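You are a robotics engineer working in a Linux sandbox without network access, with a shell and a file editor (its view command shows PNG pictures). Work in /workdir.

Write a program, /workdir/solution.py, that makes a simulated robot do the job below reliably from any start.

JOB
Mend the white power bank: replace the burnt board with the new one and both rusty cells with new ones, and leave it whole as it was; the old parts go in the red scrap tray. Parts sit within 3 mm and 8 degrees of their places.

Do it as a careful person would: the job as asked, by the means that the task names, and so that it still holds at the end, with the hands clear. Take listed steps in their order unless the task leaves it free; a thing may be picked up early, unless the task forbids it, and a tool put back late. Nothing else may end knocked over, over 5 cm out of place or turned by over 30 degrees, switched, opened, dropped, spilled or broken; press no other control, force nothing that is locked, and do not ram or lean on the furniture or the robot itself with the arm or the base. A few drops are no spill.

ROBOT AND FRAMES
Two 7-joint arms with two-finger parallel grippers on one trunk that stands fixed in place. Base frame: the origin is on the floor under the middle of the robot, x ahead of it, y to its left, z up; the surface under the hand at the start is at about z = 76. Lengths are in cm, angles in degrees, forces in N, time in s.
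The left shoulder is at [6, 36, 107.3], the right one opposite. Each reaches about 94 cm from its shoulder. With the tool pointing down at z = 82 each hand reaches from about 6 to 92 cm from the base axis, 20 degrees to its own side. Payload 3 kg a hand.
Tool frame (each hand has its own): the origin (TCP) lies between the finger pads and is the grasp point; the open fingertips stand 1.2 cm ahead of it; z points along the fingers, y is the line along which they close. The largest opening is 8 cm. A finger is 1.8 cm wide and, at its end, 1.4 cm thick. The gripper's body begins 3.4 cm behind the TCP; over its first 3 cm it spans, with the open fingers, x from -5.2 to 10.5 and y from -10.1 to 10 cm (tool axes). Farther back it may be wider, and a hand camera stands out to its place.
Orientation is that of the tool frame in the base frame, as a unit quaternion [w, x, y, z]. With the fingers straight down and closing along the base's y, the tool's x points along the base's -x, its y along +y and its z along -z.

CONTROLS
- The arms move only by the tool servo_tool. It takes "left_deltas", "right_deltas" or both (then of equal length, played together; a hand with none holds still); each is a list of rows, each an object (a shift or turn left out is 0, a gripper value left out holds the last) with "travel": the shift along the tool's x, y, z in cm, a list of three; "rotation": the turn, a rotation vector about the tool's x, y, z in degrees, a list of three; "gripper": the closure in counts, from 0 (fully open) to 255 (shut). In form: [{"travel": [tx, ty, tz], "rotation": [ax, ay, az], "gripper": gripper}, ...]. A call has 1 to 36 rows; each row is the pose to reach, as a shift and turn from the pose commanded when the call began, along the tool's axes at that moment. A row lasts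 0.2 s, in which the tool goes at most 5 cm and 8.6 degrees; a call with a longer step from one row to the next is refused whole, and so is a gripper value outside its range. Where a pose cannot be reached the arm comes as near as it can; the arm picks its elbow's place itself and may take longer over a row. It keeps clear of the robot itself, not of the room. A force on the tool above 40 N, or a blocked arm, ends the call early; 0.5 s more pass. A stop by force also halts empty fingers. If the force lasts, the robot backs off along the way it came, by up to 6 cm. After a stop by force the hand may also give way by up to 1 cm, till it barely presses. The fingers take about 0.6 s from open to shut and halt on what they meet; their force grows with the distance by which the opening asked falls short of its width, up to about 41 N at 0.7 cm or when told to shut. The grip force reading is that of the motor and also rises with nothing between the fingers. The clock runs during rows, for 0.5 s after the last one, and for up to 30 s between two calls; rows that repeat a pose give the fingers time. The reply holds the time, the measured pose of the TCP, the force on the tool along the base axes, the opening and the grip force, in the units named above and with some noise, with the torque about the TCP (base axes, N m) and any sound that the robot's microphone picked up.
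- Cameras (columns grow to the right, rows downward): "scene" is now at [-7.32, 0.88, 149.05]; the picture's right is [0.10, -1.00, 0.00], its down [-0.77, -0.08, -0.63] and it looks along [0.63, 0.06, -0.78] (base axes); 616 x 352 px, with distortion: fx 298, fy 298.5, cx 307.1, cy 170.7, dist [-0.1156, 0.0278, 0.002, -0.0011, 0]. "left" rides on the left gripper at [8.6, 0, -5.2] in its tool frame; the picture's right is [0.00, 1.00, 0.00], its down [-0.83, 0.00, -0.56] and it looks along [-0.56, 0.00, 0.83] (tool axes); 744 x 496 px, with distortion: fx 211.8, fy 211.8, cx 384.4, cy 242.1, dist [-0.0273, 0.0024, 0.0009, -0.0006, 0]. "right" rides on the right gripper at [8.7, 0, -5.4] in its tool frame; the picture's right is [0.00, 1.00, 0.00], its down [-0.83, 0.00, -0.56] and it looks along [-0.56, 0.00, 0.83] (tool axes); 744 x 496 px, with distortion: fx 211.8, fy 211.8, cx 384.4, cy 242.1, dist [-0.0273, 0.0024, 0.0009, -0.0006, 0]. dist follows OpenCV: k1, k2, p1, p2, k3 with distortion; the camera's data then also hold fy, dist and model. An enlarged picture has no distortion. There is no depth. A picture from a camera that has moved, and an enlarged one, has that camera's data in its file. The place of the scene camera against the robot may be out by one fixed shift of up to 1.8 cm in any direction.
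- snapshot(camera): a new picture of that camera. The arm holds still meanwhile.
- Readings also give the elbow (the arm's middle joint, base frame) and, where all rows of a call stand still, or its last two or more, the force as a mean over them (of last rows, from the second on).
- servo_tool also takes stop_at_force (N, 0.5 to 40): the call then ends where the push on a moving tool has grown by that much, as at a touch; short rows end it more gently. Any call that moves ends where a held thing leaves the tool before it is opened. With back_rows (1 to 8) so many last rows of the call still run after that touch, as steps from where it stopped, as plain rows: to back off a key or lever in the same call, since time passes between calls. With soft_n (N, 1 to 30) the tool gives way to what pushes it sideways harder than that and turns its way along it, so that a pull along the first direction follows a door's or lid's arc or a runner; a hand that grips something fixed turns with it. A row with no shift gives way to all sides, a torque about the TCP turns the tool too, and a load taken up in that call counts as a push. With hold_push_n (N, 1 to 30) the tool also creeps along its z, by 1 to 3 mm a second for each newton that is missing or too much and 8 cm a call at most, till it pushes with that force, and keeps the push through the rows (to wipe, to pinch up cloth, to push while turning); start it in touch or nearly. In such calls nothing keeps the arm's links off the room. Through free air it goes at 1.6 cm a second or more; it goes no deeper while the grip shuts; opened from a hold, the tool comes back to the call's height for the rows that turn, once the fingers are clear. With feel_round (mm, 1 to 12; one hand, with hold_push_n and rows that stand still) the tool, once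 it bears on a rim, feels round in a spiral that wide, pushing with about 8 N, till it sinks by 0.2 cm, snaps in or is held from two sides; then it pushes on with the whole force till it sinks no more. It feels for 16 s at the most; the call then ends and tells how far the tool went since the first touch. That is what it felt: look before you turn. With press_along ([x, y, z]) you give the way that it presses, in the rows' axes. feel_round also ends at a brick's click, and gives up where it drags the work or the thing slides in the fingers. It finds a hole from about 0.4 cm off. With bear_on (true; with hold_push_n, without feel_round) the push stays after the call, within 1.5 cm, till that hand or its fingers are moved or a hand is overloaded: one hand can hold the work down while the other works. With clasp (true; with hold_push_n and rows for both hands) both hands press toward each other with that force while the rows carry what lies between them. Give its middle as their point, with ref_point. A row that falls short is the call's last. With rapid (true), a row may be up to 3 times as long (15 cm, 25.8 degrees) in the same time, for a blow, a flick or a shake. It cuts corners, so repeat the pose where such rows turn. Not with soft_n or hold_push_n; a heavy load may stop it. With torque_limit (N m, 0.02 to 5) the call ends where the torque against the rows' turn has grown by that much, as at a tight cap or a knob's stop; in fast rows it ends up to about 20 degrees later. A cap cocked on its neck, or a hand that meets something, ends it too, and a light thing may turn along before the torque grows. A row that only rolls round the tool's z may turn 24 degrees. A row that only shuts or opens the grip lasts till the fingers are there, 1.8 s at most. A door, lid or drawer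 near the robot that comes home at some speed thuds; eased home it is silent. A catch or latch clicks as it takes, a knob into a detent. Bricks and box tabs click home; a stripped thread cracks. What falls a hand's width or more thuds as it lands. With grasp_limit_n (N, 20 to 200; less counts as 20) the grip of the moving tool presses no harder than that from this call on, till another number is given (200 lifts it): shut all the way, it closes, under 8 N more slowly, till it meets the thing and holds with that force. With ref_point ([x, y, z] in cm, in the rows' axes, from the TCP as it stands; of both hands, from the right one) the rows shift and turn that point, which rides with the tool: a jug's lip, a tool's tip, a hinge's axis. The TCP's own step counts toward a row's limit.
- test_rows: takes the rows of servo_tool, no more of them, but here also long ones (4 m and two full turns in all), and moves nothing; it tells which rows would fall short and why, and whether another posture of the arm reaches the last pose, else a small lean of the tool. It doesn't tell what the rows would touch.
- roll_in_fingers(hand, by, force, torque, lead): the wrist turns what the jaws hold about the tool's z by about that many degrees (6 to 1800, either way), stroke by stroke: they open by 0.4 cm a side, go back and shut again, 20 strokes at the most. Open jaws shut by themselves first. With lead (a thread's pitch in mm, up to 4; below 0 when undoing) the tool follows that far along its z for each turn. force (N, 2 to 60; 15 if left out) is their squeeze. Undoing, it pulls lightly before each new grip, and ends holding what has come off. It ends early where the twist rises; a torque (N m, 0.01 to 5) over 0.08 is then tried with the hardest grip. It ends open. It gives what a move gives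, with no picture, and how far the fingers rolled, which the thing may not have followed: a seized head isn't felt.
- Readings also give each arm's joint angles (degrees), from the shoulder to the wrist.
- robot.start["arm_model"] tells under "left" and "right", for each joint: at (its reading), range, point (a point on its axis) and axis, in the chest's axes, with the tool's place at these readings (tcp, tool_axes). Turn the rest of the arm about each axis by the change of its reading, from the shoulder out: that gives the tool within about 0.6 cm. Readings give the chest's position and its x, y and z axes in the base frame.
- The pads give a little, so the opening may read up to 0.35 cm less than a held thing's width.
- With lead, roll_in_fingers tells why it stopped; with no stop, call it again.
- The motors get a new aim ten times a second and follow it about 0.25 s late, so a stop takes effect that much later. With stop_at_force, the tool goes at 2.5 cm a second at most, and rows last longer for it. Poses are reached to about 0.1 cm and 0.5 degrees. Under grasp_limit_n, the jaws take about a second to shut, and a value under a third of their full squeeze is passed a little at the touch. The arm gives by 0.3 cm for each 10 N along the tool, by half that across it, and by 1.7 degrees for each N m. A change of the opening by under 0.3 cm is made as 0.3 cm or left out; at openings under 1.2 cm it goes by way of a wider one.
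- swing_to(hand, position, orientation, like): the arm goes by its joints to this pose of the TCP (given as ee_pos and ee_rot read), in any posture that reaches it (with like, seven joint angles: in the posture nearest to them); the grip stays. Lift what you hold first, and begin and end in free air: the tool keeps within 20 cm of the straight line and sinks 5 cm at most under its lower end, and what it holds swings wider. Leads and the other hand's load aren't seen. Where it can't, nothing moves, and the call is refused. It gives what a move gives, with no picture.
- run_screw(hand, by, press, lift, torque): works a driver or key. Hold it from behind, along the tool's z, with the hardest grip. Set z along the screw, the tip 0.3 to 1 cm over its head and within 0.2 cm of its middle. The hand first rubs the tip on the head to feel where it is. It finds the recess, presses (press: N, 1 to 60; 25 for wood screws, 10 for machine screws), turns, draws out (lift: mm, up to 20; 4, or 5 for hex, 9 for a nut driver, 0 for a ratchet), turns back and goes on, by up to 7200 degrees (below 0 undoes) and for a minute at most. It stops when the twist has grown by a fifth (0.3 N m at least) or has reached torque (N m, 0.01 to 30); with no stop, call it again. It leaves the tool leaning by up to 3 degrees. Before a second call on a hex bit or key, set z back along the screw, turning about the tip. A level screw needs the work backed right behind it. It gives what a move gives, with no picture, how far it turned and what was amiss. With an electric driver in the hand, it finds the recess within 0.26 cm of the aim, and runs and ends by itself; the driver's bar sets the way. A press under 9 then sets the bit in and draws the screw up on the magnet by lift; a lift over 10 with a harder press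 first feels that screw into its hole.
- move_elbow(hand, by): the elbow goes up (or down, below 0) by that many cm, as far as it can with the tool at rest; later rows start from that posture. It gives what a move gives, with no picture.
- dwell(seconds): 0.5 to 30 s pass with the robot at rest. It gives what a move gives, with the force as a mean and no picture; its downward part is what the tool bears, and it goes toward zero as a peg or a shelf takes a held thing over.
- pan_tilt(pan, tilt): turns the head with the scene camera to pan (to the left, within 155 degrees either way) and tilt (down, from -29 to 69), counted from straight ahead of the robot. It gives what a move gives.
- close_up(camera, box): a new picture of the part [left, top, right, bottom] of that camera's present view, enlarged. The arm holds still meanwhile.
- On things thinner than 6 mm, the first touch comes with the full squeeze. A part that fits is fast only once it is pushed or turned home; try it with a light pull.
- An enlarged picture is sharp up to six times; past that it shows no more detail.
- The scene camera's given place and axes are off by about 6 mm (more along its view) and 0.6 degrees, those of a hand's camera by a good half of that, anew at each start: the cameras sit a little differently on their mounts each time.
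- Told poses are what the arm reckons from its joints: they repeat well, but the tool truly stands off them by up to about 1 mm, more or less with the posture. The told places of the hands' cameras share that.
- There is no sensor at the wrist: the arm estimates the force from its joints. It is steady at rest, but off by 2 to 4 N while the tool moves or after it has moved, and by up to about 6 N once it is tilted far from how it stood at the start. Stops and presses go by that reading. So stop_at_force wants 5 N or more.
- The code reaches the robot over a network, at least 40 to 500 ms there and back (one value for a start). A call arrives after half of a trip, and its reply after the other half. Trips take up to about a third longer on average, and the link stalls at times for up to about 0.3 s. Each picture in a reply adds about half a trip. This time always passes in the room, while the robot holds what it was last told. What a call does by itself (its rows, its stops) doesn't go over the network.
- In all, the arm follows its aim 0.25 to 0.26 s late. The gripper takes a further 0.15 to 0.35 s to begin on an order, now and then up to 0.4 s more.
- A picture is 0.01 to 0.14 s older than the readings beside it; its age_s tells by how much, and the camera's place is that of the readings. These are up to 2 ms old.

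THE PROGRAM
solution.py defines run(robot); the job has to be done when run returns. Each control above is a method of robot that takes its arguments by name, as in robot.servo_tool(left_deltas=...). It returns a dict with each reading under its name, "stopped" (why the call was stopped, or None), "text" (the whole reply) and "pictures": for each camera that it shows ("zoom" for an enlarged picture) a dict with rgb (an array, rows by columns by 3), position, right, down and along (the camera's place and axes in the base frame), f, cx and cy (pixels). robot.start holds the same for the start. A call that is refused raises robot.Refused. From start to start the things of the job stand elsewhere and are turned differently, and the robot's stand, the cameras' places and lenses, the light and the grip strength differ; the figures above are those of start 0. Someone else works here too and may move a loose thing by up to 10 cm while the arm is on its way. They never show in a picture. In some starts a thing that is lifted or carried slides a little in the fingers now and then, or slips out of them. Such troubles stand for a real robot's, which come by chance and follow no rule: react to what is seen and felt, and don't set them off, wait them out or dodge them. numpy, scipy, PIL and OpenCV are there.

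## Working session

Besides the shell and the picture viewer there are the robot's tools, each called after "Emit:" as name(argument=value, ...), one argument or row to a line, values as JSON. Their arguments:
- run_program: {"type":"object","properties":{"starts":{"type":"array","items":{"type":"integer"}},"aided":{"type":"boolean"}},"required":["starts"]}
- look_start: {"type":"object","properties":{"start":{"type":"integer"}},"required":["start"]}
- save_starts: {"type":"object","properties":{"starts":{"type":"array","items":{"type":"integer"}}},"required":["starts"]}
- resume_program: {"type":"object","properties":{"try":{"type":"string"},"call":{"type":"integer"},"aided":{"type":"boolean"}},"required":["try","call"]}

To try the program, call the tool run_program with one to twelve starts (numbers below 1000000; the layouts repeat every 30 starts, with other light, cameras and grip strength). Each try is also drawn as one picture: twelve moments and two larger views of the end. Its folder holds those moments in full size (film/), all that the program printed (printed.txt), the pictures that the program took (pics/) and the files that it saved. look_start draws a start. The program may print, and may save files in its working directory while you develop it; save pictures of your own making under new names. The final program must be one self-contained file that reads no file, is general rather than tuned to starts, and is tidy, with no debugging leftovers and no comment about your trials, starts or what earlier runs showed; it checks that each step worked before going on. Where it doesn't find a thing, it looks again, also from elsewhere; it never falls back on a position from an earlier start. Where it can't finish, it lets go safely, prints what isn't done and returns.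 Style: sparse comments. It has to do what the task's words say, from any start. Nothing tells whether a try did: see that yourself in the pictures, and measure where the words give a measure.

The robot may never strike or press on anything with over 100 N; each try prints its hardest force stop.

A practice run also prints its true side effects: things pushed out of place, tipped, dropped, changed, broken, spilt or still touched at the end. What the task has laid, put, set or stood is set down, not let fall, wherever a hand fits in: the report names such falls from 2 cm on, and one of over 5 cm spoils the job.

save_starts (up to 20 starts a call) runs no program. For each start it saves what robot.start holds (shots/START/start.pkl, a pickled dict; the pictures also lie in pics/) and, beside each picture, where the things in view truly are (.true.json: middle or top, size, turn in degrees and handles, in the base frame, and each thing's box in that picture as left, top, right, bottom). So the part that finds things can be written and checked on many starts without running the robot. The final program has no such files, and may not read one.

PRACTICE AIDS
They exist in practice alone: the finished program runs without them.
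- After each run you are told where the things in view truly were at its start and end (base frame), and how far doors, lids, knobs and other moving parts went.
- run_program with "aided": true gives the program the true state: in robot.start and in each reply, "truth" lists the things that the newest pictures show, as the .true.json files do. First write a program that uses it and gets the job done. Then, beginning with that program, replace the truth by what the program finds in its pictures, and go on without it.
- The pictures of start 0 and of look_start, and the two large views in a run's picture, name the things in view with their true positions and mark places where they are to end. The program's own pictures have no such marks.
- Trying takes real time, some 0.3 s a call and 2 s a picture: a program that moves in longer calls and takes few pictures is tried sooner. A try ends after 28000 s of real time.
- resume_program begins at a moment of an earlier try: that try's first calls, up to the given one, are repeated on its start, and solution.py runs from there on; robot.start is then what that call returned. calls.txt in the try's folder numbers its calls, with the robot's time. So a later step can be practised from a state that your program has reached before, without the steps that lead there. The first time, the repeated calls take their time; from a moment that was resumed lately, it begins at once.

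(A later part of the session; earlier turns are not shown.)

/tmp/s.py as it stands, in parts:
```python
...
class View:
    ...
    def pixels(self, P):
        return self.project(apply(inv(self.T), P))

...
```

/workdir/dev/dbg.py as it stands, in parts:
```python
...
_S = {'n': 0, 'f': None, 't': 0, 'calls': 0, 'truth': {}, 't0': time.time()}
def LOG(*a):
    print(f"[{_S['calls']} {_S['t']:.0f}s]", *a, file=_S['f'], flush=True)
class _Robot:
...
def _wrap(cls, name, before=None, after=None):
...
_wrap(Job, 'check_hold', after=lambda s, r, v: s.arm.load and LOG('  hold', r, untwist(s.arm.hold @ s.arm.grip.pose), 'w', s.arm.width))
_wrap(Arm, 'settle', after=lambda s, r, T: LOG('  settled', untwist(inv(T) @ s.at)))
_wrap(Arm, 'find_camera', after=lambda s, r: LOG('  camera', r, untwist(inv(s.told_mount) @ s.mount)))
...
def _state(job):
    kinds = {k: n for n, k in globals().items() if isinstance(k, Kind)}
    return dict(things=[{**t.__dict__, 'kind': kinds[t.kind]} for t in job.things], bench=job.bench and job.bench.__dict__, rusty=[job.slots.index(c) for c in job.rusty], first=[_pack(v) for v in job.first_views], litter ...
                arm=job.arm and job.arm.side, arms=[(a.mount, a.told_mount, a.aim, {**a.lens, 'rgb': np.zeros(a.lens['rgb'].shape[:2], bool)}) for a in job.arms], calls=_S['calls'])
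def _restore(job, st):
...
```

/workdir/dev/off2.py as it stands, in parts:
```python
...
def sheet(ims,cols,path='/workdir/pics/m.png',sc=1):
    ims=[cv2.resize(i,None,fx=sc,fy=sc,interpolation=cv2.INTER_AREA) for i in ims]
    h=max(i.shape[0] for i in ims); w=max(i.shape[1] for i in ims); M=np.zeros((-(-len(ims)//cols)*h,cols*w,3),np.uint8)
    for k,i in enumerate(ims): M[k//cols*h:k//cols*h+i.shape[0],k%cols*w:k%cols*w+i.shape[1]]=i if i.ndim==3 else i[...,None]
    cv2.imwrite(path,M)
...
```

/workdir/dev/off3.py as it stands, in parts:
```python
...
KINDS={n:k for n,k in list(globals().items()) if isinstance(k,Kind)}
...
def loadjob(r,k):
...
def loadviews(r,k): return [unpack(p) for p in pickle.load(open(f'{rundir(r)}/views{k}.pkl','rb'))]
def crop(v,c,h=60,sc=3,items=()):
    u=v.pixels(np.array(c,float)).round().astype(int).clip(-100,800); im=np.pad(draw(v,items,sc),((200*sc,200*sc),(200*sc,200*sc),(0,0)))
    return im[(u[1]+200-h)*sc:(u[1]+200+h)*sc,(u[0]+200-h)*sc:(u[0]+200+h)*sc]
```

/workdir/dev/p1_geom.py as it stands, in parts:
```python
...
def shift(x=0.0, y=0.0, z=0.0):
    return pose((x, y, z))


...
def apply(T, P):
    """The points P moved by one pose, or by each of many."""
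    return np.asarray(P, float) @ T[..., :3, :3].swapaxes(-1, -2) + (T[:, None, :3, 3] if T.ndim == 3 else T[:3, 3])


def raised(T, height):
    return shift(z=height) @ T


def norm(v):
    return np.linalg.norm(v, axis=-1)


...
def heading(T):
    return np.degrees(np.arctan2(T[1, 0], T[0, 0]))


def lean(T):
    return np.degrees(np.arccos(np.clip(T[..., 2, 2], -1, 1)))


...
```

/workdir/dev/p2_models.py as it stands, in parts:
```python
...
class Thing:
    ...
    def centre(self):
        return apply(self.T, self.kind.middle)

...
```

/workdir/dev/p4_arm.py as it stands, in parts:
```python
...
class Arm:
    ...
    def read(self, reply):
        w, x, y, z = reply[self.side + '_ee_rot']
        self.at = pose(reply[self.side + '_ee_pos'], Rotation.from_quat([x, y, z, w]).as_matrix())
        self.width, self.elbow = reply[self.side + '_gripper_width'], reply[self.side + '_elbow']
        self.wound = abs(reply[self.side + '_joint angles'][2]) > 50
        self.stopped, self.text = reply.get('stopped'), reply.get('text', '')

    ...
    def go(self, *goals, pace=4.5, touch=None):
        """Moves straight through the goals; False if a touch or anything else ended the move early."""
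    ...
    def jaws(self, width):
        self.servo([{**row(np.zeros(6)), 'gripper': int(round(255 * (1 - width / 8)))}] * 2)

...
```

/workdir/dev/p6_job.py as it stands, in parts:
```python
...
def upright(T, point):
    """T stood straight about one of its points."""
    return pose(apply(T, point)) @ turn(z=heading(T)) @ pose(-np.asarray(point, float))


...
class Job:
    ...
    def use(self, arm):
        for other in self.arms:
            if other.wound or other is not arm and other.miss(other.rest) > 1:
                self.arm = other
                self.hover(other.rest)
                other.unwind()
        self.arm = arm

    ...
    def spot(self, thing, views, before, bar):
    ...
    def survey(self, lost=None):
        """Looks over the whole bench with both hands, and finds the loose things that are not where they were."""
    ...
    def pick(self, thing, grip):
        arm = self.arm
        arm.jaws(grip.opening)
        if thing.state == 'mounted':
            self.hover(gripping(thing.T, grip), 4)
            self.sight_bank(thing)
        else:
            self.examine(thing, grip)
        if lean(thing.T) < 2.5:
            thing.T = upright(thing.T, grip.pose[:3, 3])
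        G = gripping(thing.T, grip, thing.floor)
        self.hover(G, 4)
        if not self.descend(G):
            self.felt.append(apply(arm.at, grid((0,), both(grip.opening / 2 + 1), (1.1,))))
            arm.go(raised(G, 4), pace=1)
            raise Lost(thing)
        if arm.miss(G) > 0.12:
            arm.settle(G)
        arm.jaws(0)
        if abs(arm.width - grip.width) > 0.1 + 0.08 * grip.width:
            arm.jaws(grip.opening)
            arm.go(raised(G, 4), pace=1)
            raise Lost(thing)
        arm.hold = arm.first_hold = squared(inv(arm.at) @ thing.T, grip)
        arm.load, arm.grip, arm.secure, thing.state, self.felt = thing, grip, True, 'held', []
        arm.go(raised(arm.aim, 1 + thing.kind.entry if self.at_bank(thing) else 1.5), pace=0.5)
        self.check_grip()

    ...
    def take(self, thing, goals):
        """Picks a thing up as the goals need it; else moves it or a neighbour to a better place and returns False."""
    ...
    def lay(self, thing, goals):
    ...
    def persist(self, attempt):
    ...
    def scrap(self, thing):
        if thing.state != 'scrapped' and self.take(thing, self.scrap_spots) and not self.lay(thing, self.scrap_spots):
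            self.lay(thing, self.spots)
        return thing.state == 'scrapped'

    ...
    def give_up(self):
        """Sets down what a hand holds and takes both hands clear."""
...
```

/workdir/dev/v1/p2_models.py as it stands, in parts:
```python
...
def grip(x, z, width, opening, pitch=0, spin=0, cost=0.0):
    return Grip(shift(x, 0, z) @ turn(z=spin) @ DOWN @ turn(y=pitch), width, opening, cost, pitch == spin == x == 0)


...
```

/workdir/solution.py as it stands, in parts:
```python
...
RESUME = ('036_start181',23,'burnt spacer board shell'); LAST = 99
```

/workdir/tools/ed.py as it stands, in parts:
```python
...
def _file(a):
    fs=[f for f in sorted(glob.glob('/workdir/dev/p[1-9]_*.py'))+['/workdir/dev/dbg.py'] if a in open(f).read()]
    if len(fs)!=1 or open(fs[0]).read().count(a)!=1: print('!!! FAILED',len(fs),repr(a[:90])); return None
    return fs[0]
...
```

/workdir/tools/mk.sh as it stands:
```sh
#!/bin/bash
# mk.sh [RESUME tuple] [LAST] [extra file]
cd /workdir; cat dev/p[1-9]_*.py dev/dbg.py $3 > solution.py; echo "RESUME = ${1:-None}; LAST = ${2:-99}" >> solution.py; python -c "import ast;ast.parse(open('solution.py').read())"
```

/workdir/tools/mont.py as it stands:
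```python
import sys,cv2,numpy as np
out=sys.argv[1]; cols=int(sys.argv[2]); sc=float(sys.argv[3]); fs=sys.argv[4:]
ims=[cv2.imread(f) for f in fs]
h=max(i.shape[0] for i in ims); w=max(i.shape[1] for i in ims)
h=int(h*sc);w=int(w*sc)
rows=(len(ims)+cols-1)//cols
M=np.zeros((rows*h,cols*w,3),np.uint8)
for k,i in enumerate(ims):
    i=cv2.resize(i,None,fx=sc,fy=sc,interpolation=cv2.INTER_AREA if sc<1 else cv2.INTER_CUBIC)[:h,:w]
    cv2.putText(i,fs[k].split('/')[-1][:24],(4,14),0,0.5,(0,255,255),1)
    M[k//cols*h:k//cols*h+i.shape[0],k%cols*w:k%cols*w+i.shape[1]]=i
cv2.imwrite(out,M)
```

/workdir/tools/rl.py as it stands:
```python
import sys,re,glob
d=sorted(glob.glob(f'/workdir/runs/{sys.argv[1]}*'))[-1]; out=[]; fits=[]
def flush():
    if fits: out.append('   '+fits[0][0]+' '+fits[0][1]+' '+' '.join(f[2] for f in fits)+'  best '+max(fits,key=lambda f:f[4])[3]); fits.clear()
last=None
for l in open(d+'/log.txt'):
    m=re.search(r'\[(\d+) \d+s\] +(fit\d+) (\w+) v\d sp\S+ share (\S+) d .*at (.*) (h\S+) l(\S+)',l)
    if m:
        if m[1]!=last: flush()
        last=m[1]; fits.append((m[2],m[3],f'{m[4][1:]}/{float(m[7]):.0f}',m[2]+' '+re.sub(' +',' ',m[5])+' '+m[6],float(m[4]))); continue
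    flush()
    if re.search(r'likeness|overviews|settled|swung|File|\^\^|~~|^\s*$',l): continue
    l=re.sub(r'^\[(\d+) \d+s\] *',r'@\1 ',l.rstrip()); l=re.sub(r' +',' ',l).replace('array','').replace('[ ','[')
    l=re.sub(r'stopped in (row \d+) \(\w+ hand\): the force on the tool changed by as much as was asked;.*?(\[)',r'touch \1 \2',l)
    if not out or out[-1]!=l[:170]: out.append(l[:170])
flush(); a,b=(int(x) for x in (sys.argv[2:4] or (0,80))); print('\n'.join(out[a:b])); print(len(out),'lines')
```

```bash
cd /workdir && cat > dev/t26.py <<'EOF'
exec(open('/workdir/dev/off3.py').read())
job=loadjob('039_start181','viewstate1'); V=loadviews('039_start181',1)
print([(t.name,t.state,None if t.T is None else (t.centre.round(1),round(lean(t.T)))) for t in job.things])
for t in (job.shell,job.burnt,job.spacer,job.board): t.T=None; t.fallen=True
_find=find
def find(*a,**k):
    r=_find(*a,**k); print('   find',[n for n,kk in KINDS.items() if kk is a[0]],round(r[0],2),None if r[1] is None else (apply(r[1],a[0].middle).round(1),round(heading(r[1])),round(lean(r[1])))); return r
for t in (job.shell,job.spacer,job.board,job.burnt):
    job.spot(t,V,None,0.6)
ims=[]
for c,t in (((48.1,-5.6,76.7),job.board),((53.7,16.2,77.2),job.burnt)):
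    vs=sorted(V,key=lambda v:norm(v.pixels(np.array(c))-v.size/2))[:4]
    ims+=[crop(v,c,50,2,[(t.kind.solids,t.T)] if t.T is not None else []) for v in vs]
sheet(ims,4)
EOF
python dev/t26.py
```

```text
[('power bank', 'mounted', (array([50.,  6., 78.]), 0)), ('shell', 'loose', (array([11.5,  6. , 79.8]), 0)), ('burnt board', 'loose', (array([23.7, 16.2, 76.6]), 0)), ('spacer', 'loose', (array([23.2, 33.6, 78.4]), 0)), ('cell', 'mounted', (array([50. ,  9.2, 82. ]), 0)), ('cell', 'mounted', (array([50. ,  7.1, 82. ]), 0)), ('cell', 'mounted', (array([50.,  5., 82.]), 0)), ('cell', 'mounted', (array([50. ,  2.9, 82. ]), 0)), ('scrap tray', 'loose', (array([50. , 24.6, 77.2]), 0)), ('new cell', 'loose', (array([ 60.7, -10.5,  79.2]), 0)), ('new cell', 'loose', (array([ 36.9, -19.7,  79.3]), 1)), ('new board', 'loose', (array([18.1, -5.6, 76.7]), 0))]
   find ['SHELL'] 1.49 (array([41.3,  5.7, 80. ]), 92, 2)
   find ['SPACER'] 1.41 (array([53.1, 33.4, 78.4]), 92, 19)
   find ['BOARD'] 0.68 (array([48.1, -6.2, 77.2]), 13, 43)
   find ['BOARD_BACK'] 1.15 (array([48. , -6.1, 77.3]), 10, 34)
   find ['BURNT'] 0.87 (array([53.5, 15.9, 77.5]), -1, 30)
```

View /workdir/pics/m.png

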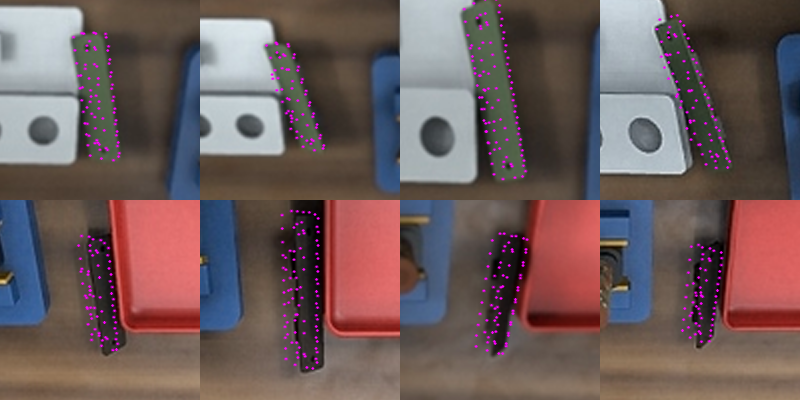

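```bash
cd /workdir && cat > dev/redo.py <<'EOF'

def run(robot):
    _S['f'] = open('log.txt', 'w'); r = _Robot(robot)
    r.start = {**robot.start, 'pictures': {s: robot.snapshot(camera=s)['pictures'][s] for s in ('left', 'right')}}
    job = Job(r); _restore(job, pickle.load(open(f'/workdir/runs/{RESUME[0]}/state{RESUME[1]:02d}.pkl', 'rb')))
    names = RESUME[2].split()
    for t in job.things:
        if t.T is not None and t.centre[2] < 70: t.T, t.state = None, 'scrapped'
    for k, name in enumerate(names):
        thing = getattr(job, name)
        if RESUME[1] < 30 or k:
            thing.fallen = True; thing.T = shift(x=-30) @ upright(thing.T, thing.kind.middle)
            try: job.survey(thing)
            except Exception: LOG('Trouble:', traceback.format_exc()[-300:]); continue
        LOG('STEP 1', name, 'state', 30 + k); pickle.dump(_state(job), open(f'state{30 + k}.pkl', 'wb'))
        def attempt():
            if thing is job.burnt: return job.scrap(thing)
            return job.take(thing, job.seats) and job.lay(thing, job.spots)
        try: job.persist(attempt); LOG('DONE', name)
        except Exception: LOG('Trouble:', traceback.format_exc()[-600:]); job.give_up()
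    job.use(None); LOG('END')
EOF
tools/mk.sh "('036_start181',23,'burnt spacer board shell')" 99 dev/redo.py
```

```text
(no output)
```

Emit:
resume_program(
  try="036_start181",
  call=193,
)

```text
start 181: the program ran to its end; ended at 947 s after 380 calls; force stops 1, the hardest at 40 N; side effects: none; picture: runs/040_start181/film.png
truly, at the start (base frame, cm): green cell middle [37.0, -19.6, 79.2], turned -151.0 degrees; green cell middle [60.7, -10.5, 79.2], turned 21.0 degrees; new board middle [45.2, -22.9, 77.5], turned -137.0 degrees; white outer shell middle [50.0, 6.0, 83.5], turned -90.0 degrees; burnt board middle [50.0, 6.0, 86.4], turned -90.0 degrees; scrap top [50.0, 24.5, 76.4], turned -90.0 degrees; alcohol dish middle [69.0, -18.0, 84.4], slid to -0.0 (shut 0.0, open 0.7); alcohol dispenser middle [69.0, -18.0, 79.7], turned 90.0 degrees; glue tin lid middle [69.0, -8.0, 77.7], turned 90.0 degrees; tin of ultraviolet glue middle [69.0, -8.0, 77.0], turned 90.0 degrees; tool pot middle [69.5, 1.2, 80.9], turned 90.0 degrees; new parts stand middle [47.4, -14.5, 76.7], turned -91.0 degrees; screen cleaner spray trigger middle [83.6, 2.5, 94.0], turned to -0.0 degrees (shut 0.0, open 20.0); glue brush middle [77.0, -12.1, 76.6], turned 96.0 degrees; screen cleaner spray middle [80.5, 2.5, 87.2], turned -180.0 degrees; blue bench vice middle [50.9, 6.0, 78.0], turned -90.0 degrees
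truly, at the end (base frame, cm): green cell middle [37.0, -19.6, 79.2], turned -151.0 degrees; green cell middle [50.0, 7.0, 82.0], turned -90.0 degrees; green cell middle [60.7, -10.5, 79.2], turned 21.0 degrees; green cell middle [50.0, 2.8, 82.0], turned -90.0 degrees; orange cell spacer middle [46.1, 42.0, 76.7], turned -90.0 degrees; new board middle [48.0, -4.7, 76.7], turned -166.0 degrees; white outer shell middle [54.1, -29.9, 79.8], turned -120.0 degrees; burnt board middle [49.6, 25.9, 77.0], turned -87.0 degrees; rusty cell middle [50.0, 9.1, 82.0], turned -90.0 degrees; rusty cell middle [50.0, 4.9, 82.0], turned -90.0 degrees; scrap top [50.0, 24.5, 76.4], turned -90.0 degrees; red scrap tray middle [50.0, 24.5, 77.2], turned -90.0 degrees; ultraviolet lamp box key middle [68.7, 53.0, 77.9], slid to -0.0 (shut 0.0, open 0.2); warming plate dial middle [68.0, 30.8, 79.1], turned to -90.0 degrees (shut -90.0, open 90.0); ultraviolet box lid middle [75.1, 60.0, 82.1], turned to -0.0 degrees (shut 0.0, open 100.0); blue back cover middle [71.5, -40.1, 76.1], turned -2.0 degrees
truly, parts that move: alcohol dish slides from 0 (shut) to 7 (open) mm: -0 at the start, -0 to -0 on the way, -0 at the end; screen cleaner spray trigger turns from 0 (shut) to 20 (open) degrees: -0 at the start, -0 to -0 on the way, -0 at the end; cell charger key slides from 0 (shut) to 2 (open) mm: -0 at the start, -0 to -0 on the way, -0 at the end; ultraviolet lamp box key slides from 0 (shut) to 2 (open) mm: -0 at the start, -0 to -0 on the way, -0 at the end; warming plate dial turns from -90 (shut) to 90 (open) degrees: -90 at the start, -90 to -90 on the way, -90 at the end; ultraviolet box lid turns from 0 (shut) to 100 (open) degrees: -0 at the start, -0 to -0 on the way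, -0 at the end; warming plate key slides from 0 (shut) to 2 (open) mm: -0 at the start, -0 to -0 on the way, -0 at the end
```

```bash
cd /workdir && python tools/rl.py 040 | cut -c1-230 | head -150
```

```text
@219 find BURNT 1.10 (([48.13, -6.02, 77.44]), 'h-170 l32')
@219 find BOARD 0.36 (([71.98, 9.37, 77.59]), 'h178 l8')
@245 find BURNT 1.06 (([53.57, 16.25, 76.83]), 'h-1 l1')
@245 find BOARD 0.78 (([48.13, -6.17, 77.25]), 'h-168 l39')
@271 find BURNT 1.05 (([53.74, 16.23, 76.77]), 'h2 l4')
@271 find BOARD 0.78 (([48.11, -6.16, 77.27]), 'h11 l39')
@271 STEP 1 burnt state 30
   fit001 BOARD .49/1 .47/2 .48/3 .58/8  best fit004 [54.18 16.98 75.65] h1.4
   fit005 BOARD .39/5 .31/9 .51/9 .41/6 .43/26 .34/30 .40/35 .31/58 .47/90 .40/88 .54/133 .57/135 .92/128 .59/171 .46/153 .54/148 .51/149 .36/114 .57/100 .52/45 .44/44 .50/45  best fit017 [53.68 16.72 76.94] h1.3
@277 plan burnt board left (([-3.5 , -0.07, 0. , -0. ]), 0.11, 0.0) [57.2 16.13 77.67 2.26 0.14 1.3 ]
   fit027 BOARD .86/128  best fit027 [53.67 16.75 77. ] h1.3
   fit028 BOARD .86/128  best fit028 [53.68 16.73 76.98] h1.3
@286 picked burnt board w 0.14 hold [-0.01 0. 0.23 0. 0.13 0. ]
   fit029 BOARD .85/92 .86/92  best fit030 [53.65 16.13 83.19] h1.4
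@288 hold True [-0.04 -0.01 -0.02 0.09 1.02 -0.01] w 0.14
@289 choose (([50.49, 22.51, 78.48, -1.02, -0.09, -89.91]), 'lean 90')
   fit031 TRAY .91/0  best fit031 [50.01 24.61 75.98] h-89.9
   fit032 BOARD .88/90 .85/90  best fit032 [50.55 25.99 85.87] h-89.7
@293 hold True [-0. -0.01 -0.08 0.11 0.95 0.02] w 0.14
@296 servo_tool {'stop_at_force': 6} STOP: touch row 12 [] [50.56, 22.46, 78.33] F [-0.3, -0.3, 1.2] w 0.14
@296 lower short -0.09 [-0.01 0.07 0.09 0.11 0.46 0.28]
   fit034 TRAY .93/0  best fit034 [49.98 24.6 75.98] h-89.9
@300 tray grown 15.6 total 15.6
@300 DONE burnt
@327 find SPACER 1.42 (([52.95, 33.4 , 78.44]), 'h-88 l21')
@327 STEP 1 spacer state 31
   fit035 SPACER .91/23  best fit035 [53.28 33.28 77.65] h-89.8
   fit036 SPACER .92/24 .92/24 .75/26 .54/31 .53/46 .45/92 .44/100 .47/100 .56/156 .56/156 .56/156 .48/154 .49/154 .36/133 .39/92 .35/74 .46/80 .54/39 .93/24  best fit054 [53.21 33.34 77.68] h-90.0
@335 plan spacer left (([-0. , -1.42, 0. , 0. ]), 2.3, 0.0) [53.18 33.91 78.98 -23.78 -1.28 -89.69]
   fit055 SPACER .91/24  best fit055 [53.19 33.34 77.68] h-90.0
   fit056 SPACER .92/24  best fit056 [53.19 33.33 77.7 ] h-90.0
@343 picked spacer w 2.3 hold [0.05 0. 0. 0. -0.2 0. ]
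   fit057 SPACER .90/24 .88/24  best fit057 [53.17 33.46 81.77] h-89.1
@345 hold True [0.09 -0.01 -0.03 0.04 0.06 -0.98] w 2.3
@346 choose (([46.04, 41.96, 77.39, -0.06, -0.04, -90.98]), 'lean 0')
   fit059 SPACER .90/0 .90/0  best fit059 [46.01 41.99 86.33] h-90.0
@349 hold True [0.1 -0.01 -0.04 0.03 0.1 -0.93] w 2.3
@352 servo_tool {'stop_at_force': 6} STOP: touch row 10 [] [46.09, 41.93, 77.36] F [-1.1, -0.6, 2.4] w 2.3
@352 lower short -0.02 [-0.02 0.05 0.02 -0.05 0.02 0.05]
   fit061 SPACER .91/0  best fit061 [46.07 42.03 75.97] h-90.1
@355 DONE spacer
@382 find BOARD 0.77 (([48.1 , -6.15, 77.31]), 'h11 l38')
@382 find BOARD_BACK 1.17 (([47.99, -6.16, 77.31]), 'h-171 l33')
@382 STEP 1 board state 32
   fit062 BOARD .52/34 .52/34 .52/34 .53/34  best fit065 [48.12 -5.83 76.98] h-167.9
   fit066 BOARD .51/34 .51/34 .51/34 .51/34 .51/34 .51/34 .28/14 .20/7 .21/8 .24/74 .26/74 .90/146 .88/146 .87/146 .87/147 .48/166 .34/176 .36/176 .30/106 .21/100 .51/34 .51/34  best fit077 [48.11 -5.88 77.12] h-167.7
@386 plan new board right None None
@388 plan shell right (([-0. , -6.1, -0. , -180. ]), 2.85, 0.0) [41.5 6. 82.05 0. 0. 90. ]
   fit088 SHELL .96/1  best fit088 [41.54 5.93 76.01] h-89.7
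   fit089 SHELL .96/0  best fit089 [41.56 5.96 76. ] h-89.7
@401 picked shell w 2.85 hold [0. 0. -0.1 0. 0.08 0. ]
   fit090 SHELL .95/0 .95/0  best fit090 [41.57 6.08 78.9 ] h-89.8
@403 hold True [-0.03 -0.01 -0.08 0.13 0.21 0.04] w 2.85
@404 choose (([36.03, 8.02, 82.02, 0.21, 0.13, 90.04]), 'lean 0')
   fit092 SHELL .94/0 .95/0  best fit093 [36.15 7.93 78.91] h-89.8
@406 hold True [-0.04 -0.01 -0.07 0.13 0.25 -0.01] w 2.85
@409 servo_tool {'stop_at_force': 6} STOP: touch row 12 [] [36.19, 7.93, 82.0] F [-0.3, -0.9, -1.1] w 2.85
@409 lower short -0.03 [0.08 -0.16 0.03 0.13 0.25 -0.17]
   fit094 SHELL .99/0  best fit094 [36.23 7.91 75.96] h-89.9
@412 plan new board right None None
@414 plan new board right (([-3.5 , -0.07, 127.28, -127.28]), 0.11, 0.0) [44.51 -5.78 78.35 -19.61 -4.06 12.29]
   fit095 BOARD .92/146  best fit095 [48.09 -5.92 77.18] h-168.0
   fit096 BOARD .91/146  best fit096 [48.07 -5.93 77.13] h-168.0
@423 servo_tool {} STOP: stopped in row 1 (right hand): the force on the tool passed its limit at 40 N (the readings are from after the stop); the commanded pose is now t
@425 LOST new board in pick line 1352
@425 RECOVER new board loose
@459 find BOARD 0.77 (([48.17, -6.06, 77.22]), 'h12 l41')
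@459 find BOARD_BACK 1.16 (([48.25, -5.91, 77.31]), 'h-171 l32')
   fit097 BOARD .50/34 .49/34 .50/34 .50/34  best fit097 [48.13 -5.67 77.01] h-167.9
   fit101 BOARD .49/34 .49/34 .49/34 .49/34 .49/34 .49/34 .29/12 .20/6 .21/9 .23/74 .25/74 .91/146 .86/146 .82/146 .82/146 .50/168 .34/173 .35/174 .28/106 .17/99 .50/34 .50/34  best fit112 [48.14 -5.73 77.14] h-167.7
@465 plan new board right None None
@467 plan new board right (([-3.5 , -0.07, 127.28, -127.28]), 0.11, 0.0) [44.54 -5.63 78.34 -19.43 -3.94 12.36]
   fit123 BOARD .87/146  best fit123 [48.12 -5.75 77.19] h-168.0
   fit124 BOARD .87/146  best fit124 [48.11 -5.78 77.15] h-168.0
@478 LOST new board in pick line 1352
@478 RECOVER new board loose
@506 find BOARD 0.79 (([48.08, -5.31, 77.22]), 'h15 l39')
@506 find BOARD_BACK 1.18 (([48.24, -5.14, 77.37]), 'h12 l31')
   fit125 BOARD .50/33 .49/33 .50/33 .50/33  best fit125 [48.04 -4.92 77. ] h-165.7
   fit129 BOARD .49/33 .49/33 .49/33 .49/33 .49/33 .30/14 .30/12 .24/3 .23/5 .29/81 .28/76 .91/146 .88/147 .86/147 .78/148 .58/168 .47/177 .47/173 .23/98 .22/98 .50/34 .50/33  best fit140 [48.05 -5. 77.11] h-165.7
105 lines
```

```bash
cd /workdir && python tools/rl.py 040 | cut -c1-230 | tail -30; grep -n "passed its limit" runs/040_start181/log.txt | cut -c1-600
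```

```text
   fit090 SHELL .95/0 .95/0  best fit090 [41.57 6.08 78.9 ] h-89.8
@403 hold True [-0.03 -0.01 -0.08 0.13 0.21 0.04] w 2.85
@404 choose (([36.03, 8.02, 82.02, 0.21, 0.13, 90.04]), 'lean 0')
   fit092 SHELL .94/0 .95/0  best fit093 [36.15 7.93 78.91] h-89.8
@406 hold True [-0.04 -0.01 -0.07 0.13 0.25 -0.01] w 2.85
@409 servo_tool {'stop_at_force': 6} STOP: touch row 12 [] [36.19, 7.93, 82.0] F [-0.3, -0.9, -1.1] w 2.85
@409 lower short -0.03 [0.08 -0.16 0.03 0.13 0.25 -0.17]
   fit094 SHELL .99/0  best fit094 [36.23 7.91 75.96] h-89.9
@412 plan new board right None None
@414 plan new board right (([-3.5 , -0.07, 127.28, -127.28]), 0.11, 0.0) [44.51 -5.78 78.35 -19.61 -4.06 12.29]
   fit095 BOARD .92/146  best fit095 [48.09 -5.92 77.18] h-168.0
   fit096 BOARD .91/146  best fit096 [48.07 -5.93 77.13] h-168.0
@423 servo_tool {} STOP: stopped in row 1 (right hand): the force on the tool passed its limit at 40 N (the readings are from after the stop); the commanded pose is now t
@425 LOST new board in pick line 1352
@425 RECOVER new board loose
@459 find BOARD 0.77 (([48.17, -6.06, 77.22]), 'h12 l41')
@459 find BOARD_BACK 1.16 (([48.25, -5.91, 77.31]), 'h-171 l32')
   fit097 BOARD .50/34 .49/34 .50/34 .50/34  best fit097 [48.13 -5.67 77.01] h-167.9
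   fit101 BOARD .49/34 .49/34 .49/34 .49/34 .49/34 .49/34 .29/12 .20/6 .21/9 .23/74 .25/74 .91/146 .86/146 .82/146 .82/146 .50/168 .34/173 .35/174 .28/106 .17/99 .50/34 .50/34  best fit112 [48.14 -5.73 77.14] h-167.7
@465 plan new board right None None
@467 plan new board right (([-3.5 , -0.07, 127.28, -127.28]), 0.11, 0.0) [44.54 -5.63 78.34 -19.43 -3.94 12.36]
   fit123 BOARD .87/146  best fit123 [48.12 -5.75 77.19] h-168.0
   fit124 BOARD .87/146  best fit124 [48.11 -5.78 77.15] h-168.0
@478 LOST new board in pick line 1352
@478 RECOVER new board loose
@506 find BOARD 0.79 (([48.08, -5.31, 77.22]), 'h15 l39')
@506 find BOARD_BACK 1.18 (([48.24, -5.14, 77.37]), 'h12 l31')
   fit125 BOARD .50/33 .49/33 .50/33 .50/33  best fit125 [48.04 -4.92 77. ] h-165.7
   fit129 BOARD .49/33 .49/33 .49/33 .49/33 .49/33 .30/14 .30/12 .24/3 .23/5 .29/81 .28/76 .91/146 .88/147 .86/147 .78/148 .58/168 .47/177 .47/173 .23/98 .22/98 .50/34 .50/33  best fit140 [48.05 -5. 77.11] h-165.7
105 lines
175:[423 711s]     servo_tool {} STOP: stopped in row 1 (right hand): the force on the tool passed its limit at 40 N (the readings are from after the stop); the commanded pose is now the measured one [] [44.59, -5.75, 78.87] F [-1.4, -0.7, 1.6] w 0.3
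```

```bash
cd /workdir && python tools/mont.py pics/m.png 2 0.8 runs/040_start181/fit096.jpg runs/040_start181/fit124.jpg
```

```text
(no output)
```

View /workdir/pics/m.png

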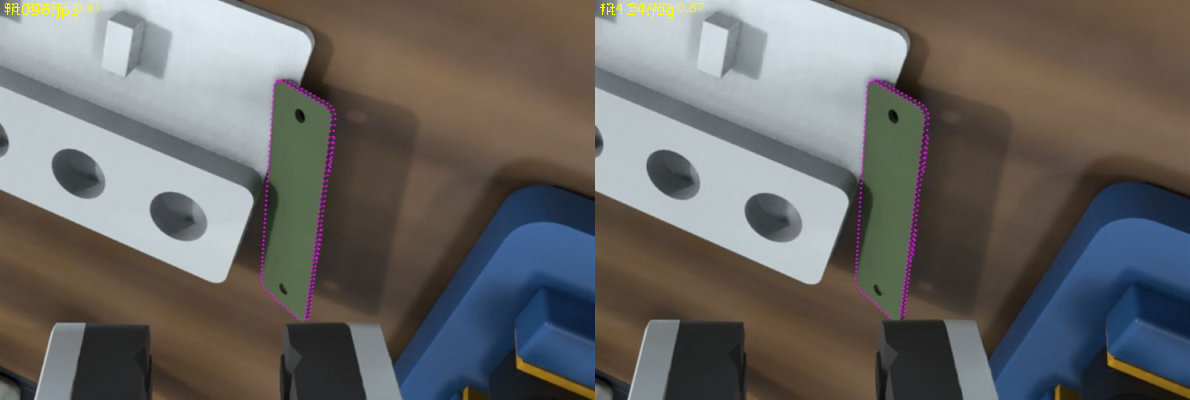

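```bash
cd /workdir && tail -32 runs/040_start181/log.txt | grep -v " fit[0-9]" | cut -c1-260; cat runs/040_start181/printed.txt; sed -n 176,182p runs/040_start181/log.txt | cut -c1-200; grep -n "478 " runs/040_start181/log.txt | cut -c1-200; tail -5 runs/040_start181/calls.txt; cat tools/rl.py
```

```text
    return job.take(thing, job.seats) and job.lay(thing, job.spots)
           ~~~~~~~~^^^^^^^^^^^^^^^^^^
  File "solution.py", line 1408, in take
    raise Trouble(f'there is no way to take the {thing.name}')
<run_path>.Trouble: there is no way to take the new board

[541 894s]   overviews 8
[541 894s]     likeness SPACER [1.17]
[541 894s]     likeness TRAY [1.19]
[541 894s]     likeness CELL [1.26]
[541 894s]     likeness CELL [1.16]
[541 894s]     likeness BOARD [0.71]
[541 894s]     find SHELL 1.52 (array([36.1 ,  8.04, 80.4 ]), 'h90 l5')
[541 894s] STEP 1 shell state 33
[549 910s]   plan shell right (array([  -0. ,   -6.1,   -0. , -180. ]), 2.85, 0.0) [36.22  7.93 82.09 -0.32 -0.14 90.12]
[557 923s]   picked shell w 2.85 hold [-0.    0.    0.02  0.   -0.    0.  ]
[559 924s]   hold True [-0.02 -0.01  0.04  0.04  0.25 -0.05] w 2.85
[560 924s]   choose (array([ 54.02, -29.96,  82.14,   0.24,  -0.09,  59.95]), 'lean 0')
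[563 930s]   hold True [-0.01 -0.01  0.03  0.03  0.25 -0.04] w 2.85
[566 939s]     servo_tool {'stop_at_force': 6} STOP: stopped in row 10 (right hand): the force on the tool changed by as much as was asked; the commanded pose now lies on the row's line, as far along as the tool got [] [54.07, -29.98, 82.13] F [-1.6, 1.0, 1.3]
[566 939s]   lower short -0.00 [-0.   -0.05  0.   -0.01  0.09 -0.04]
[569 943s] DONE shell
[571 947s] END
[425 714s]   LOST new board in pick line 1352
[425 714s]   RECOVER new board loose
[459 755s]   overviews 6
[459 755s]     likeness SHELL [1.22]
[459 755s]     likeness SPACER [1.11]
[459 755s]     likeness TRAY [1.17]
[459 755s]     likeness CELL [1.27]
217:[478 800s]   LOST new board in pick line 1352
218:[478 800s]   RECOVER new board loose
569 940.7 s servo_tool
570 942.8 s servo_tool
571 943.0 s close_up
572 946.1 s servo_tool
573 947.0 s swing_to
import sys,re,glob
d=sorted(glob.glob(f'/workdir/runs/{sys.argv[1]}*'))[-1]; out=[]; fits=[]
def flush():
    if fits: out.append('   '+fits[0][0]+' '+fits[0][1]+' '+' '.join(f[2] for f in fits)+'  best '+max(fits,key=lambda f:f[4])[3]); fits.clear()
last=None
for l in open(d+'/log.txt'):
    m=re.search(r'\[(\d+) \d+s\] +(fit\d+) (\w+) v\d sp\S+ share (\S+) d .*at (.*) (h\S+) l(\S+)',l)
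    if m:
        if m[1]!=last: flush()
        last=m[1]; fits.append((m[2],m[3],f'{m[4][1:]}/{float(m[7]):.0f}',m[2]+' '+re.sub(' +',' ',m[5])+' '+m[6],float(m[4]))); continue
    flush()
    if re.search(r'likeness|overviews|settled|swung|File|\^\^|~~|^\s*$',l): continue
    l=re.sub(r'^\[(\d+) \d+s\] *',r'@\1 ',l.rstrip()); l=re.sub(r' +',' ',l).replace('array','').replace('[ ','[')
    l=re.sub(r'stopped in (row \d+) \(\w+ hand\): the force on the tool changed by as much as was asked;.*?(\[)',r'touch \1 \2',l)
    if not out or out[-1]!=l[:170]: out.append(l[:170])
flush(); a,b=(int(x) for x in (sys.argv[2:4] or (0,80))); print('\n'.join(out[a:b])); print(len(out),'lines')
```

```bash
cd /workdir && cat tools/ed.py && python - <<'EOF'
F='dev/p6_job.py'
s=open(F).read()
a="""        arm.jaws(0)
        if abs(arm.width - grip.width)"""
b="""        if grip.roll:  # the thing needs room to stand up between the fingers
            arm.jaws(0.6)
            arm.go(raised(arm.aim, 0.4), pace=0.3)
        arm.jaws(0)
        if abs(arm.width - grip.width)"""
assert s.count(a)==1
open(F,'w').write(s.replace(a,b))
s=open('dev/dbg.py').read()
a="_wrap(Arm, 'settle'"
s=s.replace(a,"_wrap(Arm, 'jaws', after=lambda s, r, w: w < 1 and LOG('  jaws', w, '->', s.width, s.at[:3, 3]))\n"+a,1)
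open('dev/dbg.py','w').write(s)
EOF
tools/mk.sh "('040_start181',32,'board')" 99 dev/redo.py; grep -n "^38[0-4] " runs/040_start181/calls.txt; head -3 runs/040_start181/calls.txt
```

```text
import glob
def _file(a):
    fs=[f for f in sorted(glob.glob('/workdir/dev/p[1-9]_*.py'))+['/workdir/dev/dbg.py'] if a in open(f).read()]
    if len(fs)!=1 or open(fs[0]).read().count(a)!=1: print('!!! FAILED',len(fs),repr(a[:90])); return None
    return fs[0]
def sub(a, b):
    f=_file(a)
    if f: s=open(f).read(); open(f,'w').write(s.replace(a,b))
def between(a, b, new):
    f=_file(a)
    if f: s=open(f).read(); i=s.index(a); j=s.index(b,i+1); open(f,'w').write(s[:i]+new+s[j:])
380:380 634.0 s close_up
381:381 636.0 s servo_tool
382:382 636.2 s close_up
383:383 638.0 s servo_tool
384:384 638.2 s close_up
1 1.5 s servo_tool
2 1.7 s close_up
3 3.3 s servo_tool
```

Emit:
resume_program(
  try="040_start181",
  call=382,
)

```text
start 181: the program ran to its end; ended at 822 s after 123 calls; force stops 0; side effects: none; picture: runs/041_start181/film.png
truly, at the start (base frame, cm): green cell middle [37.0, -19.6, 79.2], turned -151.0 degrees; green cell middle [60.7, -10.5, 79.2], turned 21.0 degrees; new board middle [45.2, -22.9, 77.5], turned -137.0 degrees; white outer shell middle [50.0, 6.0, 83.5], turned -90.0 degrees; burnt board middle [50.0, 6.0, 86.4], turned -90.0 degrees; scrap top [50.0, 24.5, 76.4], turned -90.0 degrees; alcohol dish middle [69.0, -18.0, 84.4], slid to -0.0 (shut 0.0, open 0.7); alcohol dispenser middle [69.0, -18.0, 79.7], turned 90.0 degrees; glue tin lid middle [69.0, -8.0, 77.7], turned 90.0 degrees; tin of ultraviolet glue middle [69.0, -8.0, 77.0], turned 90.0 degrees; tool pot middle [69.5, 1.2, 80.9], turned 90.0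 degrees; new parts stand middle [47.4, -14.5, 76.7], turned -91.0 degrees; screen cleaner spray trigger middle [83.6, 2.5, 94.0], turned to -0.0 degrees (shut 0.0, open 20.0); glue brush middle [77.0, -12.1, 76.6], turned 96.0 degrees; screen cleaner spray middle [80.5, 2.5, 87.2], turned -180.0 degrees; blue bench vice middle [50.9, 6.0, 78.0], turned -90.0 degrees
truly, at the end (base frame, cm): green cell middle [37.0, -19.6, 79.2], turned -151.0 degrees; green cell middle [50.0, 7.0, 82.0], turned -90.0 degrees; green cell middle [60.7, -10.5, 79.2], turned 21.0 degrees; green cell middle [50.0, 2.8, 82.0], turned -90.0 degrees; orange cell spacer middle [46.1, 42.0, 76.7], turned -90.0 degrees; new board middle [48.1, -30.0, 76.6], turned -120.0 degrees; white outer shell middle [36.1, 8.0, 79.8], turned -90.0 degrees; burnt board middle [49.6, 25.9, 77.0], turned -87.0 degrees; rusty cell middle [50.0, 9.1, 82.0], turned -90.0 degrees; rusty cell middle [50.0, 4.9, 82.0], turned -90.0 degrees; scrap top [50.0, 24.5, 76.4], turned -90.0 degrees; red scrap tray middle [50.0, 24.5, 77.2], turned -90.0 degrees; ultraviolet lamp box key middle [68.7, 53.0, 77.9], slid to -0.0 (shut 0.0, open 0.2); warming plate dial middle [68.0, 30.8, 79.1], turned to -90.0 degrees (shut -90.0, open 90.0); ultraviolet box lid middle [75.1, 60.0, 82.1], turned to -0.0 degrees (shut 0.0, open 100.0); blue back cover middle [71.5, -40.1, 76.1], turned -2.0 degrees
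truly, parts that move: alcohol dish slides from 0 (shut) to 7 (open) mm: -0 at the start, -0 to -0 on the way, -0 at the end; screen cleaner spray trigger turns from 0 (shut) to 20 (open) degrees: -0 at the start, -0 to -0 on the way, -0 at the end; cell charger key slides from 0 (shut) to 2 (open) mm: -0 at the start, -0 to -0 on the way, -0 at the end; ultraviolet lamp box key slides from 0 (shut) to 2 (open) mm: -0 at the start, -0 to -0 on the way, -0 at the end; warming plate dial turns from -90 (shut) to 90 (open) degrees: -90 at the start, -90 to -90 on the way, -90 at the end; ultraviolet box lid turns from 0 (shut) to 100 (open) degrees: -0 at the start, -0 to -0 on the way, -0 at the end; warming plate key slides from 0 (shut) to 2 (open) mm: -0 at the start, -0 to -0 on the way, -0 at the end
```

```bash
cd /workdir && python tools/rl.py 041 | cut -c1-200
```

```text
@382 STEP 1 board state 30
   fit001 BOARD .51/34 .51/34 .52/34 .52/34  best fit003 [48.11 -5.8 76.97] h-167.8
   fit005 BOARD .50/34 .50/34 .50/34 .50/34 .50/34 .50/34 .27/15 .21/6 .18/7 .25/75 .20/74 .91/146 .90/146 .89/146 .89/147 .51/165 .44/179 .34/175 .30/106 .24/102 .50/34 .50/34  best fit016 [48.11 -5.
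@386 plan new board right None None
@388 plan shell right (([-0. , -6.1, -0. , -180. ]), 2.85, 0.0) [41.5 6. 82.05 0. 0. 90. ]
   fit027 SHELL .96/1  best fit027 [41.54 5.95 76.02] h-89.7
   fit028 SHELL .96/0  best fit028 [41.58 5.97 76. ] h-89.7
@396 jaws 0 -> 2.85 [41.6 6.01 82.11]
@397 picked shell w 2.85 hold [0. 0. 0.01 0. -0.16 0. ]
   fit029 SHELL .97/0 .95/0  best fit029 [41.56 6. 80.95] h-89.5
@399 hold True [-0.02 -0. 0.03 0.32 0.12 0.05] w 2.85
@400 choose (([36.03, 8.03, 82.13, 0.12, 0.32, 90.05]), 'lean 0')
   fit031 SHELL .95/0 .95/0  best fit031 [36.06 8.08 81.04] h-90.0
@402 hold True [-0.03 -0. 0.04 0.33 0.11 0. ] w 2.85
@405 servo_tool {'stop_at_force': 6} STOP: touch row 11 [] [36.06, 8.02, 82.1] F [1.0, 0.4, 0.1] w 2.85
@405 lower short -0.04 [-0. -0.03 0.04 -0.08 0.19 0.08]
   fit033 SHELL .97/0  best fit033 [36.12 7.99 75.98] h-90.2
@408 plan new board right None None
@410 plan new board right (([-3.5 , -0.07, 127.28, -127.28]), 0.11, 0.0) [44.51 -5.77 78.35 -19.64 -4.2 12.23]
   fit034 BOARD .92/146  best fit034 [48.12 -5.91 77.15] h-168.0
   fit035 BOARD .90/146  best fit035 [48.11 -5.9 77.1 ] h-167.9
@419 jaws 0.6 -> 0.6 [44.54 -5.77 78.35]
@421 jaws 0 -> 0.12 [44.52 -5.76 78.75]
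@422 picked new board w 0.12 hold [0.02 0. 1.09 0. 0.23 0. ]
   fit036 BOARD .62/110 .61/110  best fit036 [48.07 -5.83 82.27] h-167.7
@424 hold True [0.02 -0. 1.08 0.02 0.18 -0.22] w 0.12
@425 choose (([51.53, -33.68, 78.85, 14.17, 24.18, 59.74]), 'lean 62')
   fit038 BOARD .51/62 .65/62  best fit039 [ 52.81 -30.26 87.42] h-121.2
@428 hold False [-0.06 -0. 0.7 0.04 -1.05 0.14] w 0.12
@429 choose (([51.35, -33.65, 78.51, 13.07, 24.83, 60.41]), 'lean 62')
   fit040 BOARD .77/62 .83/62  best fit041 [ 52.41 -30.43 79.92] h-118.2
@431 hold True [0. -0. 0.79 0.07 -0.03 0.11] w 0.12
@434 lower short -0.17 [0.01 -0.13 0.12 0.21 -0.57 -0.13]
   fit042 BOARD .21/62 .49/63  best fit043 [ 52.09 -30.09 76.8 ] h-123.8
@437 plan new board right None None
@439 plan new board right (([3.5 , -0.07, 127.28, -127.28]), 0.11, 0.0) [54.38 -27.36 77.78 1.49 7.12 56.08]
   fit044 BOARD .26/66 .28/66 .46/68 .30/77  best fit046 [ 52.95 -31.32 76.8 ] h-125.2
   fit048 BOARD .34/66 .32/67 .37/66 .40/73  best fit051 [ 53.44 -30.9 76.57] h-125.1
@445 LOST new board in examine line 1199
@445 RECOVER new board loose
@473 find BOARD 1.17 (([52.49, -30.2 , 76.61]), 'h-123 l0')
@473 find BOARD_BACK 1.26 (([52.17, -29.93, 76.86]), 'h55 l1')
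   fit052 BOARD .84/2  best fit052 [ 52.67 -30.36 76.02] h-125.1
   fit053 BOARD .77/2 .77/2 .77/2 .60/8 .30/50 .27/85 .30/105 .34/128 .85/179 .90/179 .90/179 .91/179 .89/178 .36/111 .43/92 .35/85 .27/59 .76/2 .78/2  best fit064 [ 52.65 -30.38 76.13] h-125.1
@479 traces agree 0.36
@479 traces agree 0.38
@481 plan new board right (([-0. , -1.6, -0. , -180. ]), 0.24, 0.0) [52.62 -30.34 77.59 -1.35 -1.07 54.89]
   fit072 BOARD .81/2  best fit072 [ 52.65 -30.33 76.01] h-125.1
   fit073 BOARD .78/2  best fit073 [ 52.65 -30.34 76.01] h-125.1
@488 jaws 0 -> 0.23 [52.6 -30.32 77.59]
@489 picked new board w 0.23 hold [-0.02 0. -0.02 0. -0.15 0. ]
   fit074 BOARD .61/0 .65/1  best fit075 [ 52.59 -30.28 78.96] h-125.0
@491 hold True [-0.04 0.01 0. 0.07 -0.03 -0.02] w 0.23
@492 choose (([48.02, -29.99, 77.6 , 0.01, 0.08, 59.98]), 'lean 0')
   fit076 BOARD .61/0 .63/2  best fit077 [ 48.03 -30.02 78.97] h-120.0
@494 hold True [-0.05 0.01 0.01 0.06 0.18 -0.08] w 0.23
@497 servo_tool {'stop_at_force': 6} STOP: touch row 11 [] [48.07, -30.02, 77.57] F [0.9, -0.1, 0.8] w 0.23
@497 lower short -0.04 [-0.01 -0.06 0.04 -0.08 -0.03 0.01]
   fit078 BOARD .75/1  best fit078 [ 48.06 -30.01 76.03] h-120.0
@500 DONE board
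@503 END
61 lines
```

```bash
cd /workdir && tools/mk.sh "('036_start200',23,'spacer')" 99 dev/redo.py
```

```text
(no output)
```

Emit:
resume_program(
  try="036_start200",
  call=259,
)

```text
start 200: the program ran to its end; ended at 751 s after 108 calls; force stops 0; side effects: none; picture: runs/042_start200/film.png
truly, at the start (base frame, cm): green cell middle [49.8, -27.2, 79.2], turned -166.0 degrees; green cell middle [59.9, -19.2, 79.2], turned -161.0 degrees; new board middle [40.7, -12.5, 76.8], turned 150.0 degrees; white outer shell middle [50.0, 1.0, 83.5], turned -90.0 degrees; burnt board middle [50.0, 1.0, 86.4], turned -90.0 degrees; scrap top [50.0, 19.5, 76.4], turned -90.0 degrees; new parts stand middle [49.2, -16.1, 76.7], turned -83.0 degrees; alcohol dish middle [69.0, -23.0, 84.4], slid to -0.0 (shut 0.0, open 0.7); alcohol dispenser middle [69.0, -23.0, 79.7], turned 90.0 degrees; blue bench vice middle [50.9, 1.0, 78.0], turned -90.0 degrees; glue tin lid middle [69.0, -13.0, 77.7], turned 90.0 degrees; tool pot middle [69.5, -3.8, 80.9], turned 90.0 degrees; tin of ultraviolet glue middle [69.0, -13.0, 77.0], turned 90.0 degrees; warming plate dial middle [68.0, 25.8, 79.1], turned to -90.0 degrees (shut -90.0, open 90.0); warming plate key middle [68.6, 20.2, 79.3], slid to -0.0 (shut 0.0, open 0.2); red scrap tray middle [50.0, 19.5, 77.2], turned -90.0 degrees
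truly, at the end (base frame, cm): green cell middle [49.8, -27.2, 79.2], turned -166.0 degrees; green cell middle [50.0, 2.1, 82.0], turned -90.0 degrees; green cell middle [59.9, -19.2, 79.2], turned -161.0 degrees; green cell middle [50.0, -2.1, 82.0], turned -90.0 degrees; orange cell spacer middle [54.3, 9.4, 76.7], turned -25.0 degrees; new board middle [51.6, 13.5, 78.4], turned -136.0 degrees; white outer shell middle [38.0, -15.0, 79.8], turned -90.0 degrees; burnt board middle [63.9, 12.6, 76.6], turned -165.0 degrees; rusty cell middle [50.0, 4.2, 82.0], turned -90.0 degrees; rusty cell middle [50.0, 0.0, 82.0], turned -90.0 degrees; scrap top [50.0, 19.5, 76.4], turned -90.0 degrees; ultraviolet lamp box key middle [68.7, 48.0, 77.9], slid to -0.0 (shut 0.0, open 0.2); ultraviolet box lid middle [75.1, 55.0, 82.1], turned to -0.0 degrees (shut 0.0, open 100.0); red scrap tray middle [50.0, 19.5, 77.2], turned -90.0 degrees; blue back cover middle [71.5, -45.1, 76.1], turned -2.0 degrees; alcohol dish middle [69.0, -23.0, 84.4], slid to -0.0 (shut 0.0, open 0.7)
truly, parts that move: alcohol dish slides from 0 (shut) to 7 (open) mm: -0 at the start, -0 to -0 on the way, -0 at the end; warming plate dial turns from -90 (shut) to 90 (open) degrees: -90 at the start, -90 to -90 on the way, -90 at the end; warming plate key slides from 0 (shut) to 2 (open) mm: -0 at the start, -0 to -0 on the way, -0 at the end; cell charger key slides from 0 (shut) to 2 (open) mm: -0 at the start, -0 to -0 on the way, -0 at the end; ultraviolet lamp box key slides from 0 (shut) to 2 (open) mm: -0 at the start, -0 to -0 on the way, -0 at the end; screen cleaner spray trigger turns from 0 (shut) to 20 (open) degrees: -0 at the start, -0 to -0 on the way, -0 at the end; ultraviolet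 box lid turns from 0 (shut) to 100 (open) degrees: -0 at the start, -0 to -0 on the way, -0 at the end
```

```bash
cd /workdir && python tools/rl.py 042 | cut -c1-200
```

```text
@285 find SPACER 1.39 (([54.68, 9.47, 76.85]), 'h155 l1')
@285 find BOARD 0.45 (([68.86, 8.64, 77.93]), 'h87 l11')
@311 find SPACER 1.39 (([54.66, 9.43, 76.83]), 'h152 l1')
@311 find BOARD 0.46 (([68.84, 8.61, 77.83]), 'h86 l16')
@337 find SPACER 1.37 (([54.67, 9.44, 76.79]), 'h151 l2')
@337 find BOARD 0.46 (([68.84, 8.67, 77.93]), 'h89 l12')
@363 find SPACER 1.33 (([54.58, 9.37, 76.83]), 'h-26 l1')
@363 find BOARD 0.47 (([68.82, 8.5 , 77.9 ]), 'h88 l9')
@363 Trouble: Traceback (most recent call last):
 try: job.survey(thing)
 raise Trouble(f'the {missing[0]} is not to be found')
<run_path>.Trouble: the new board is not to be found
@365 END
13 lines
```

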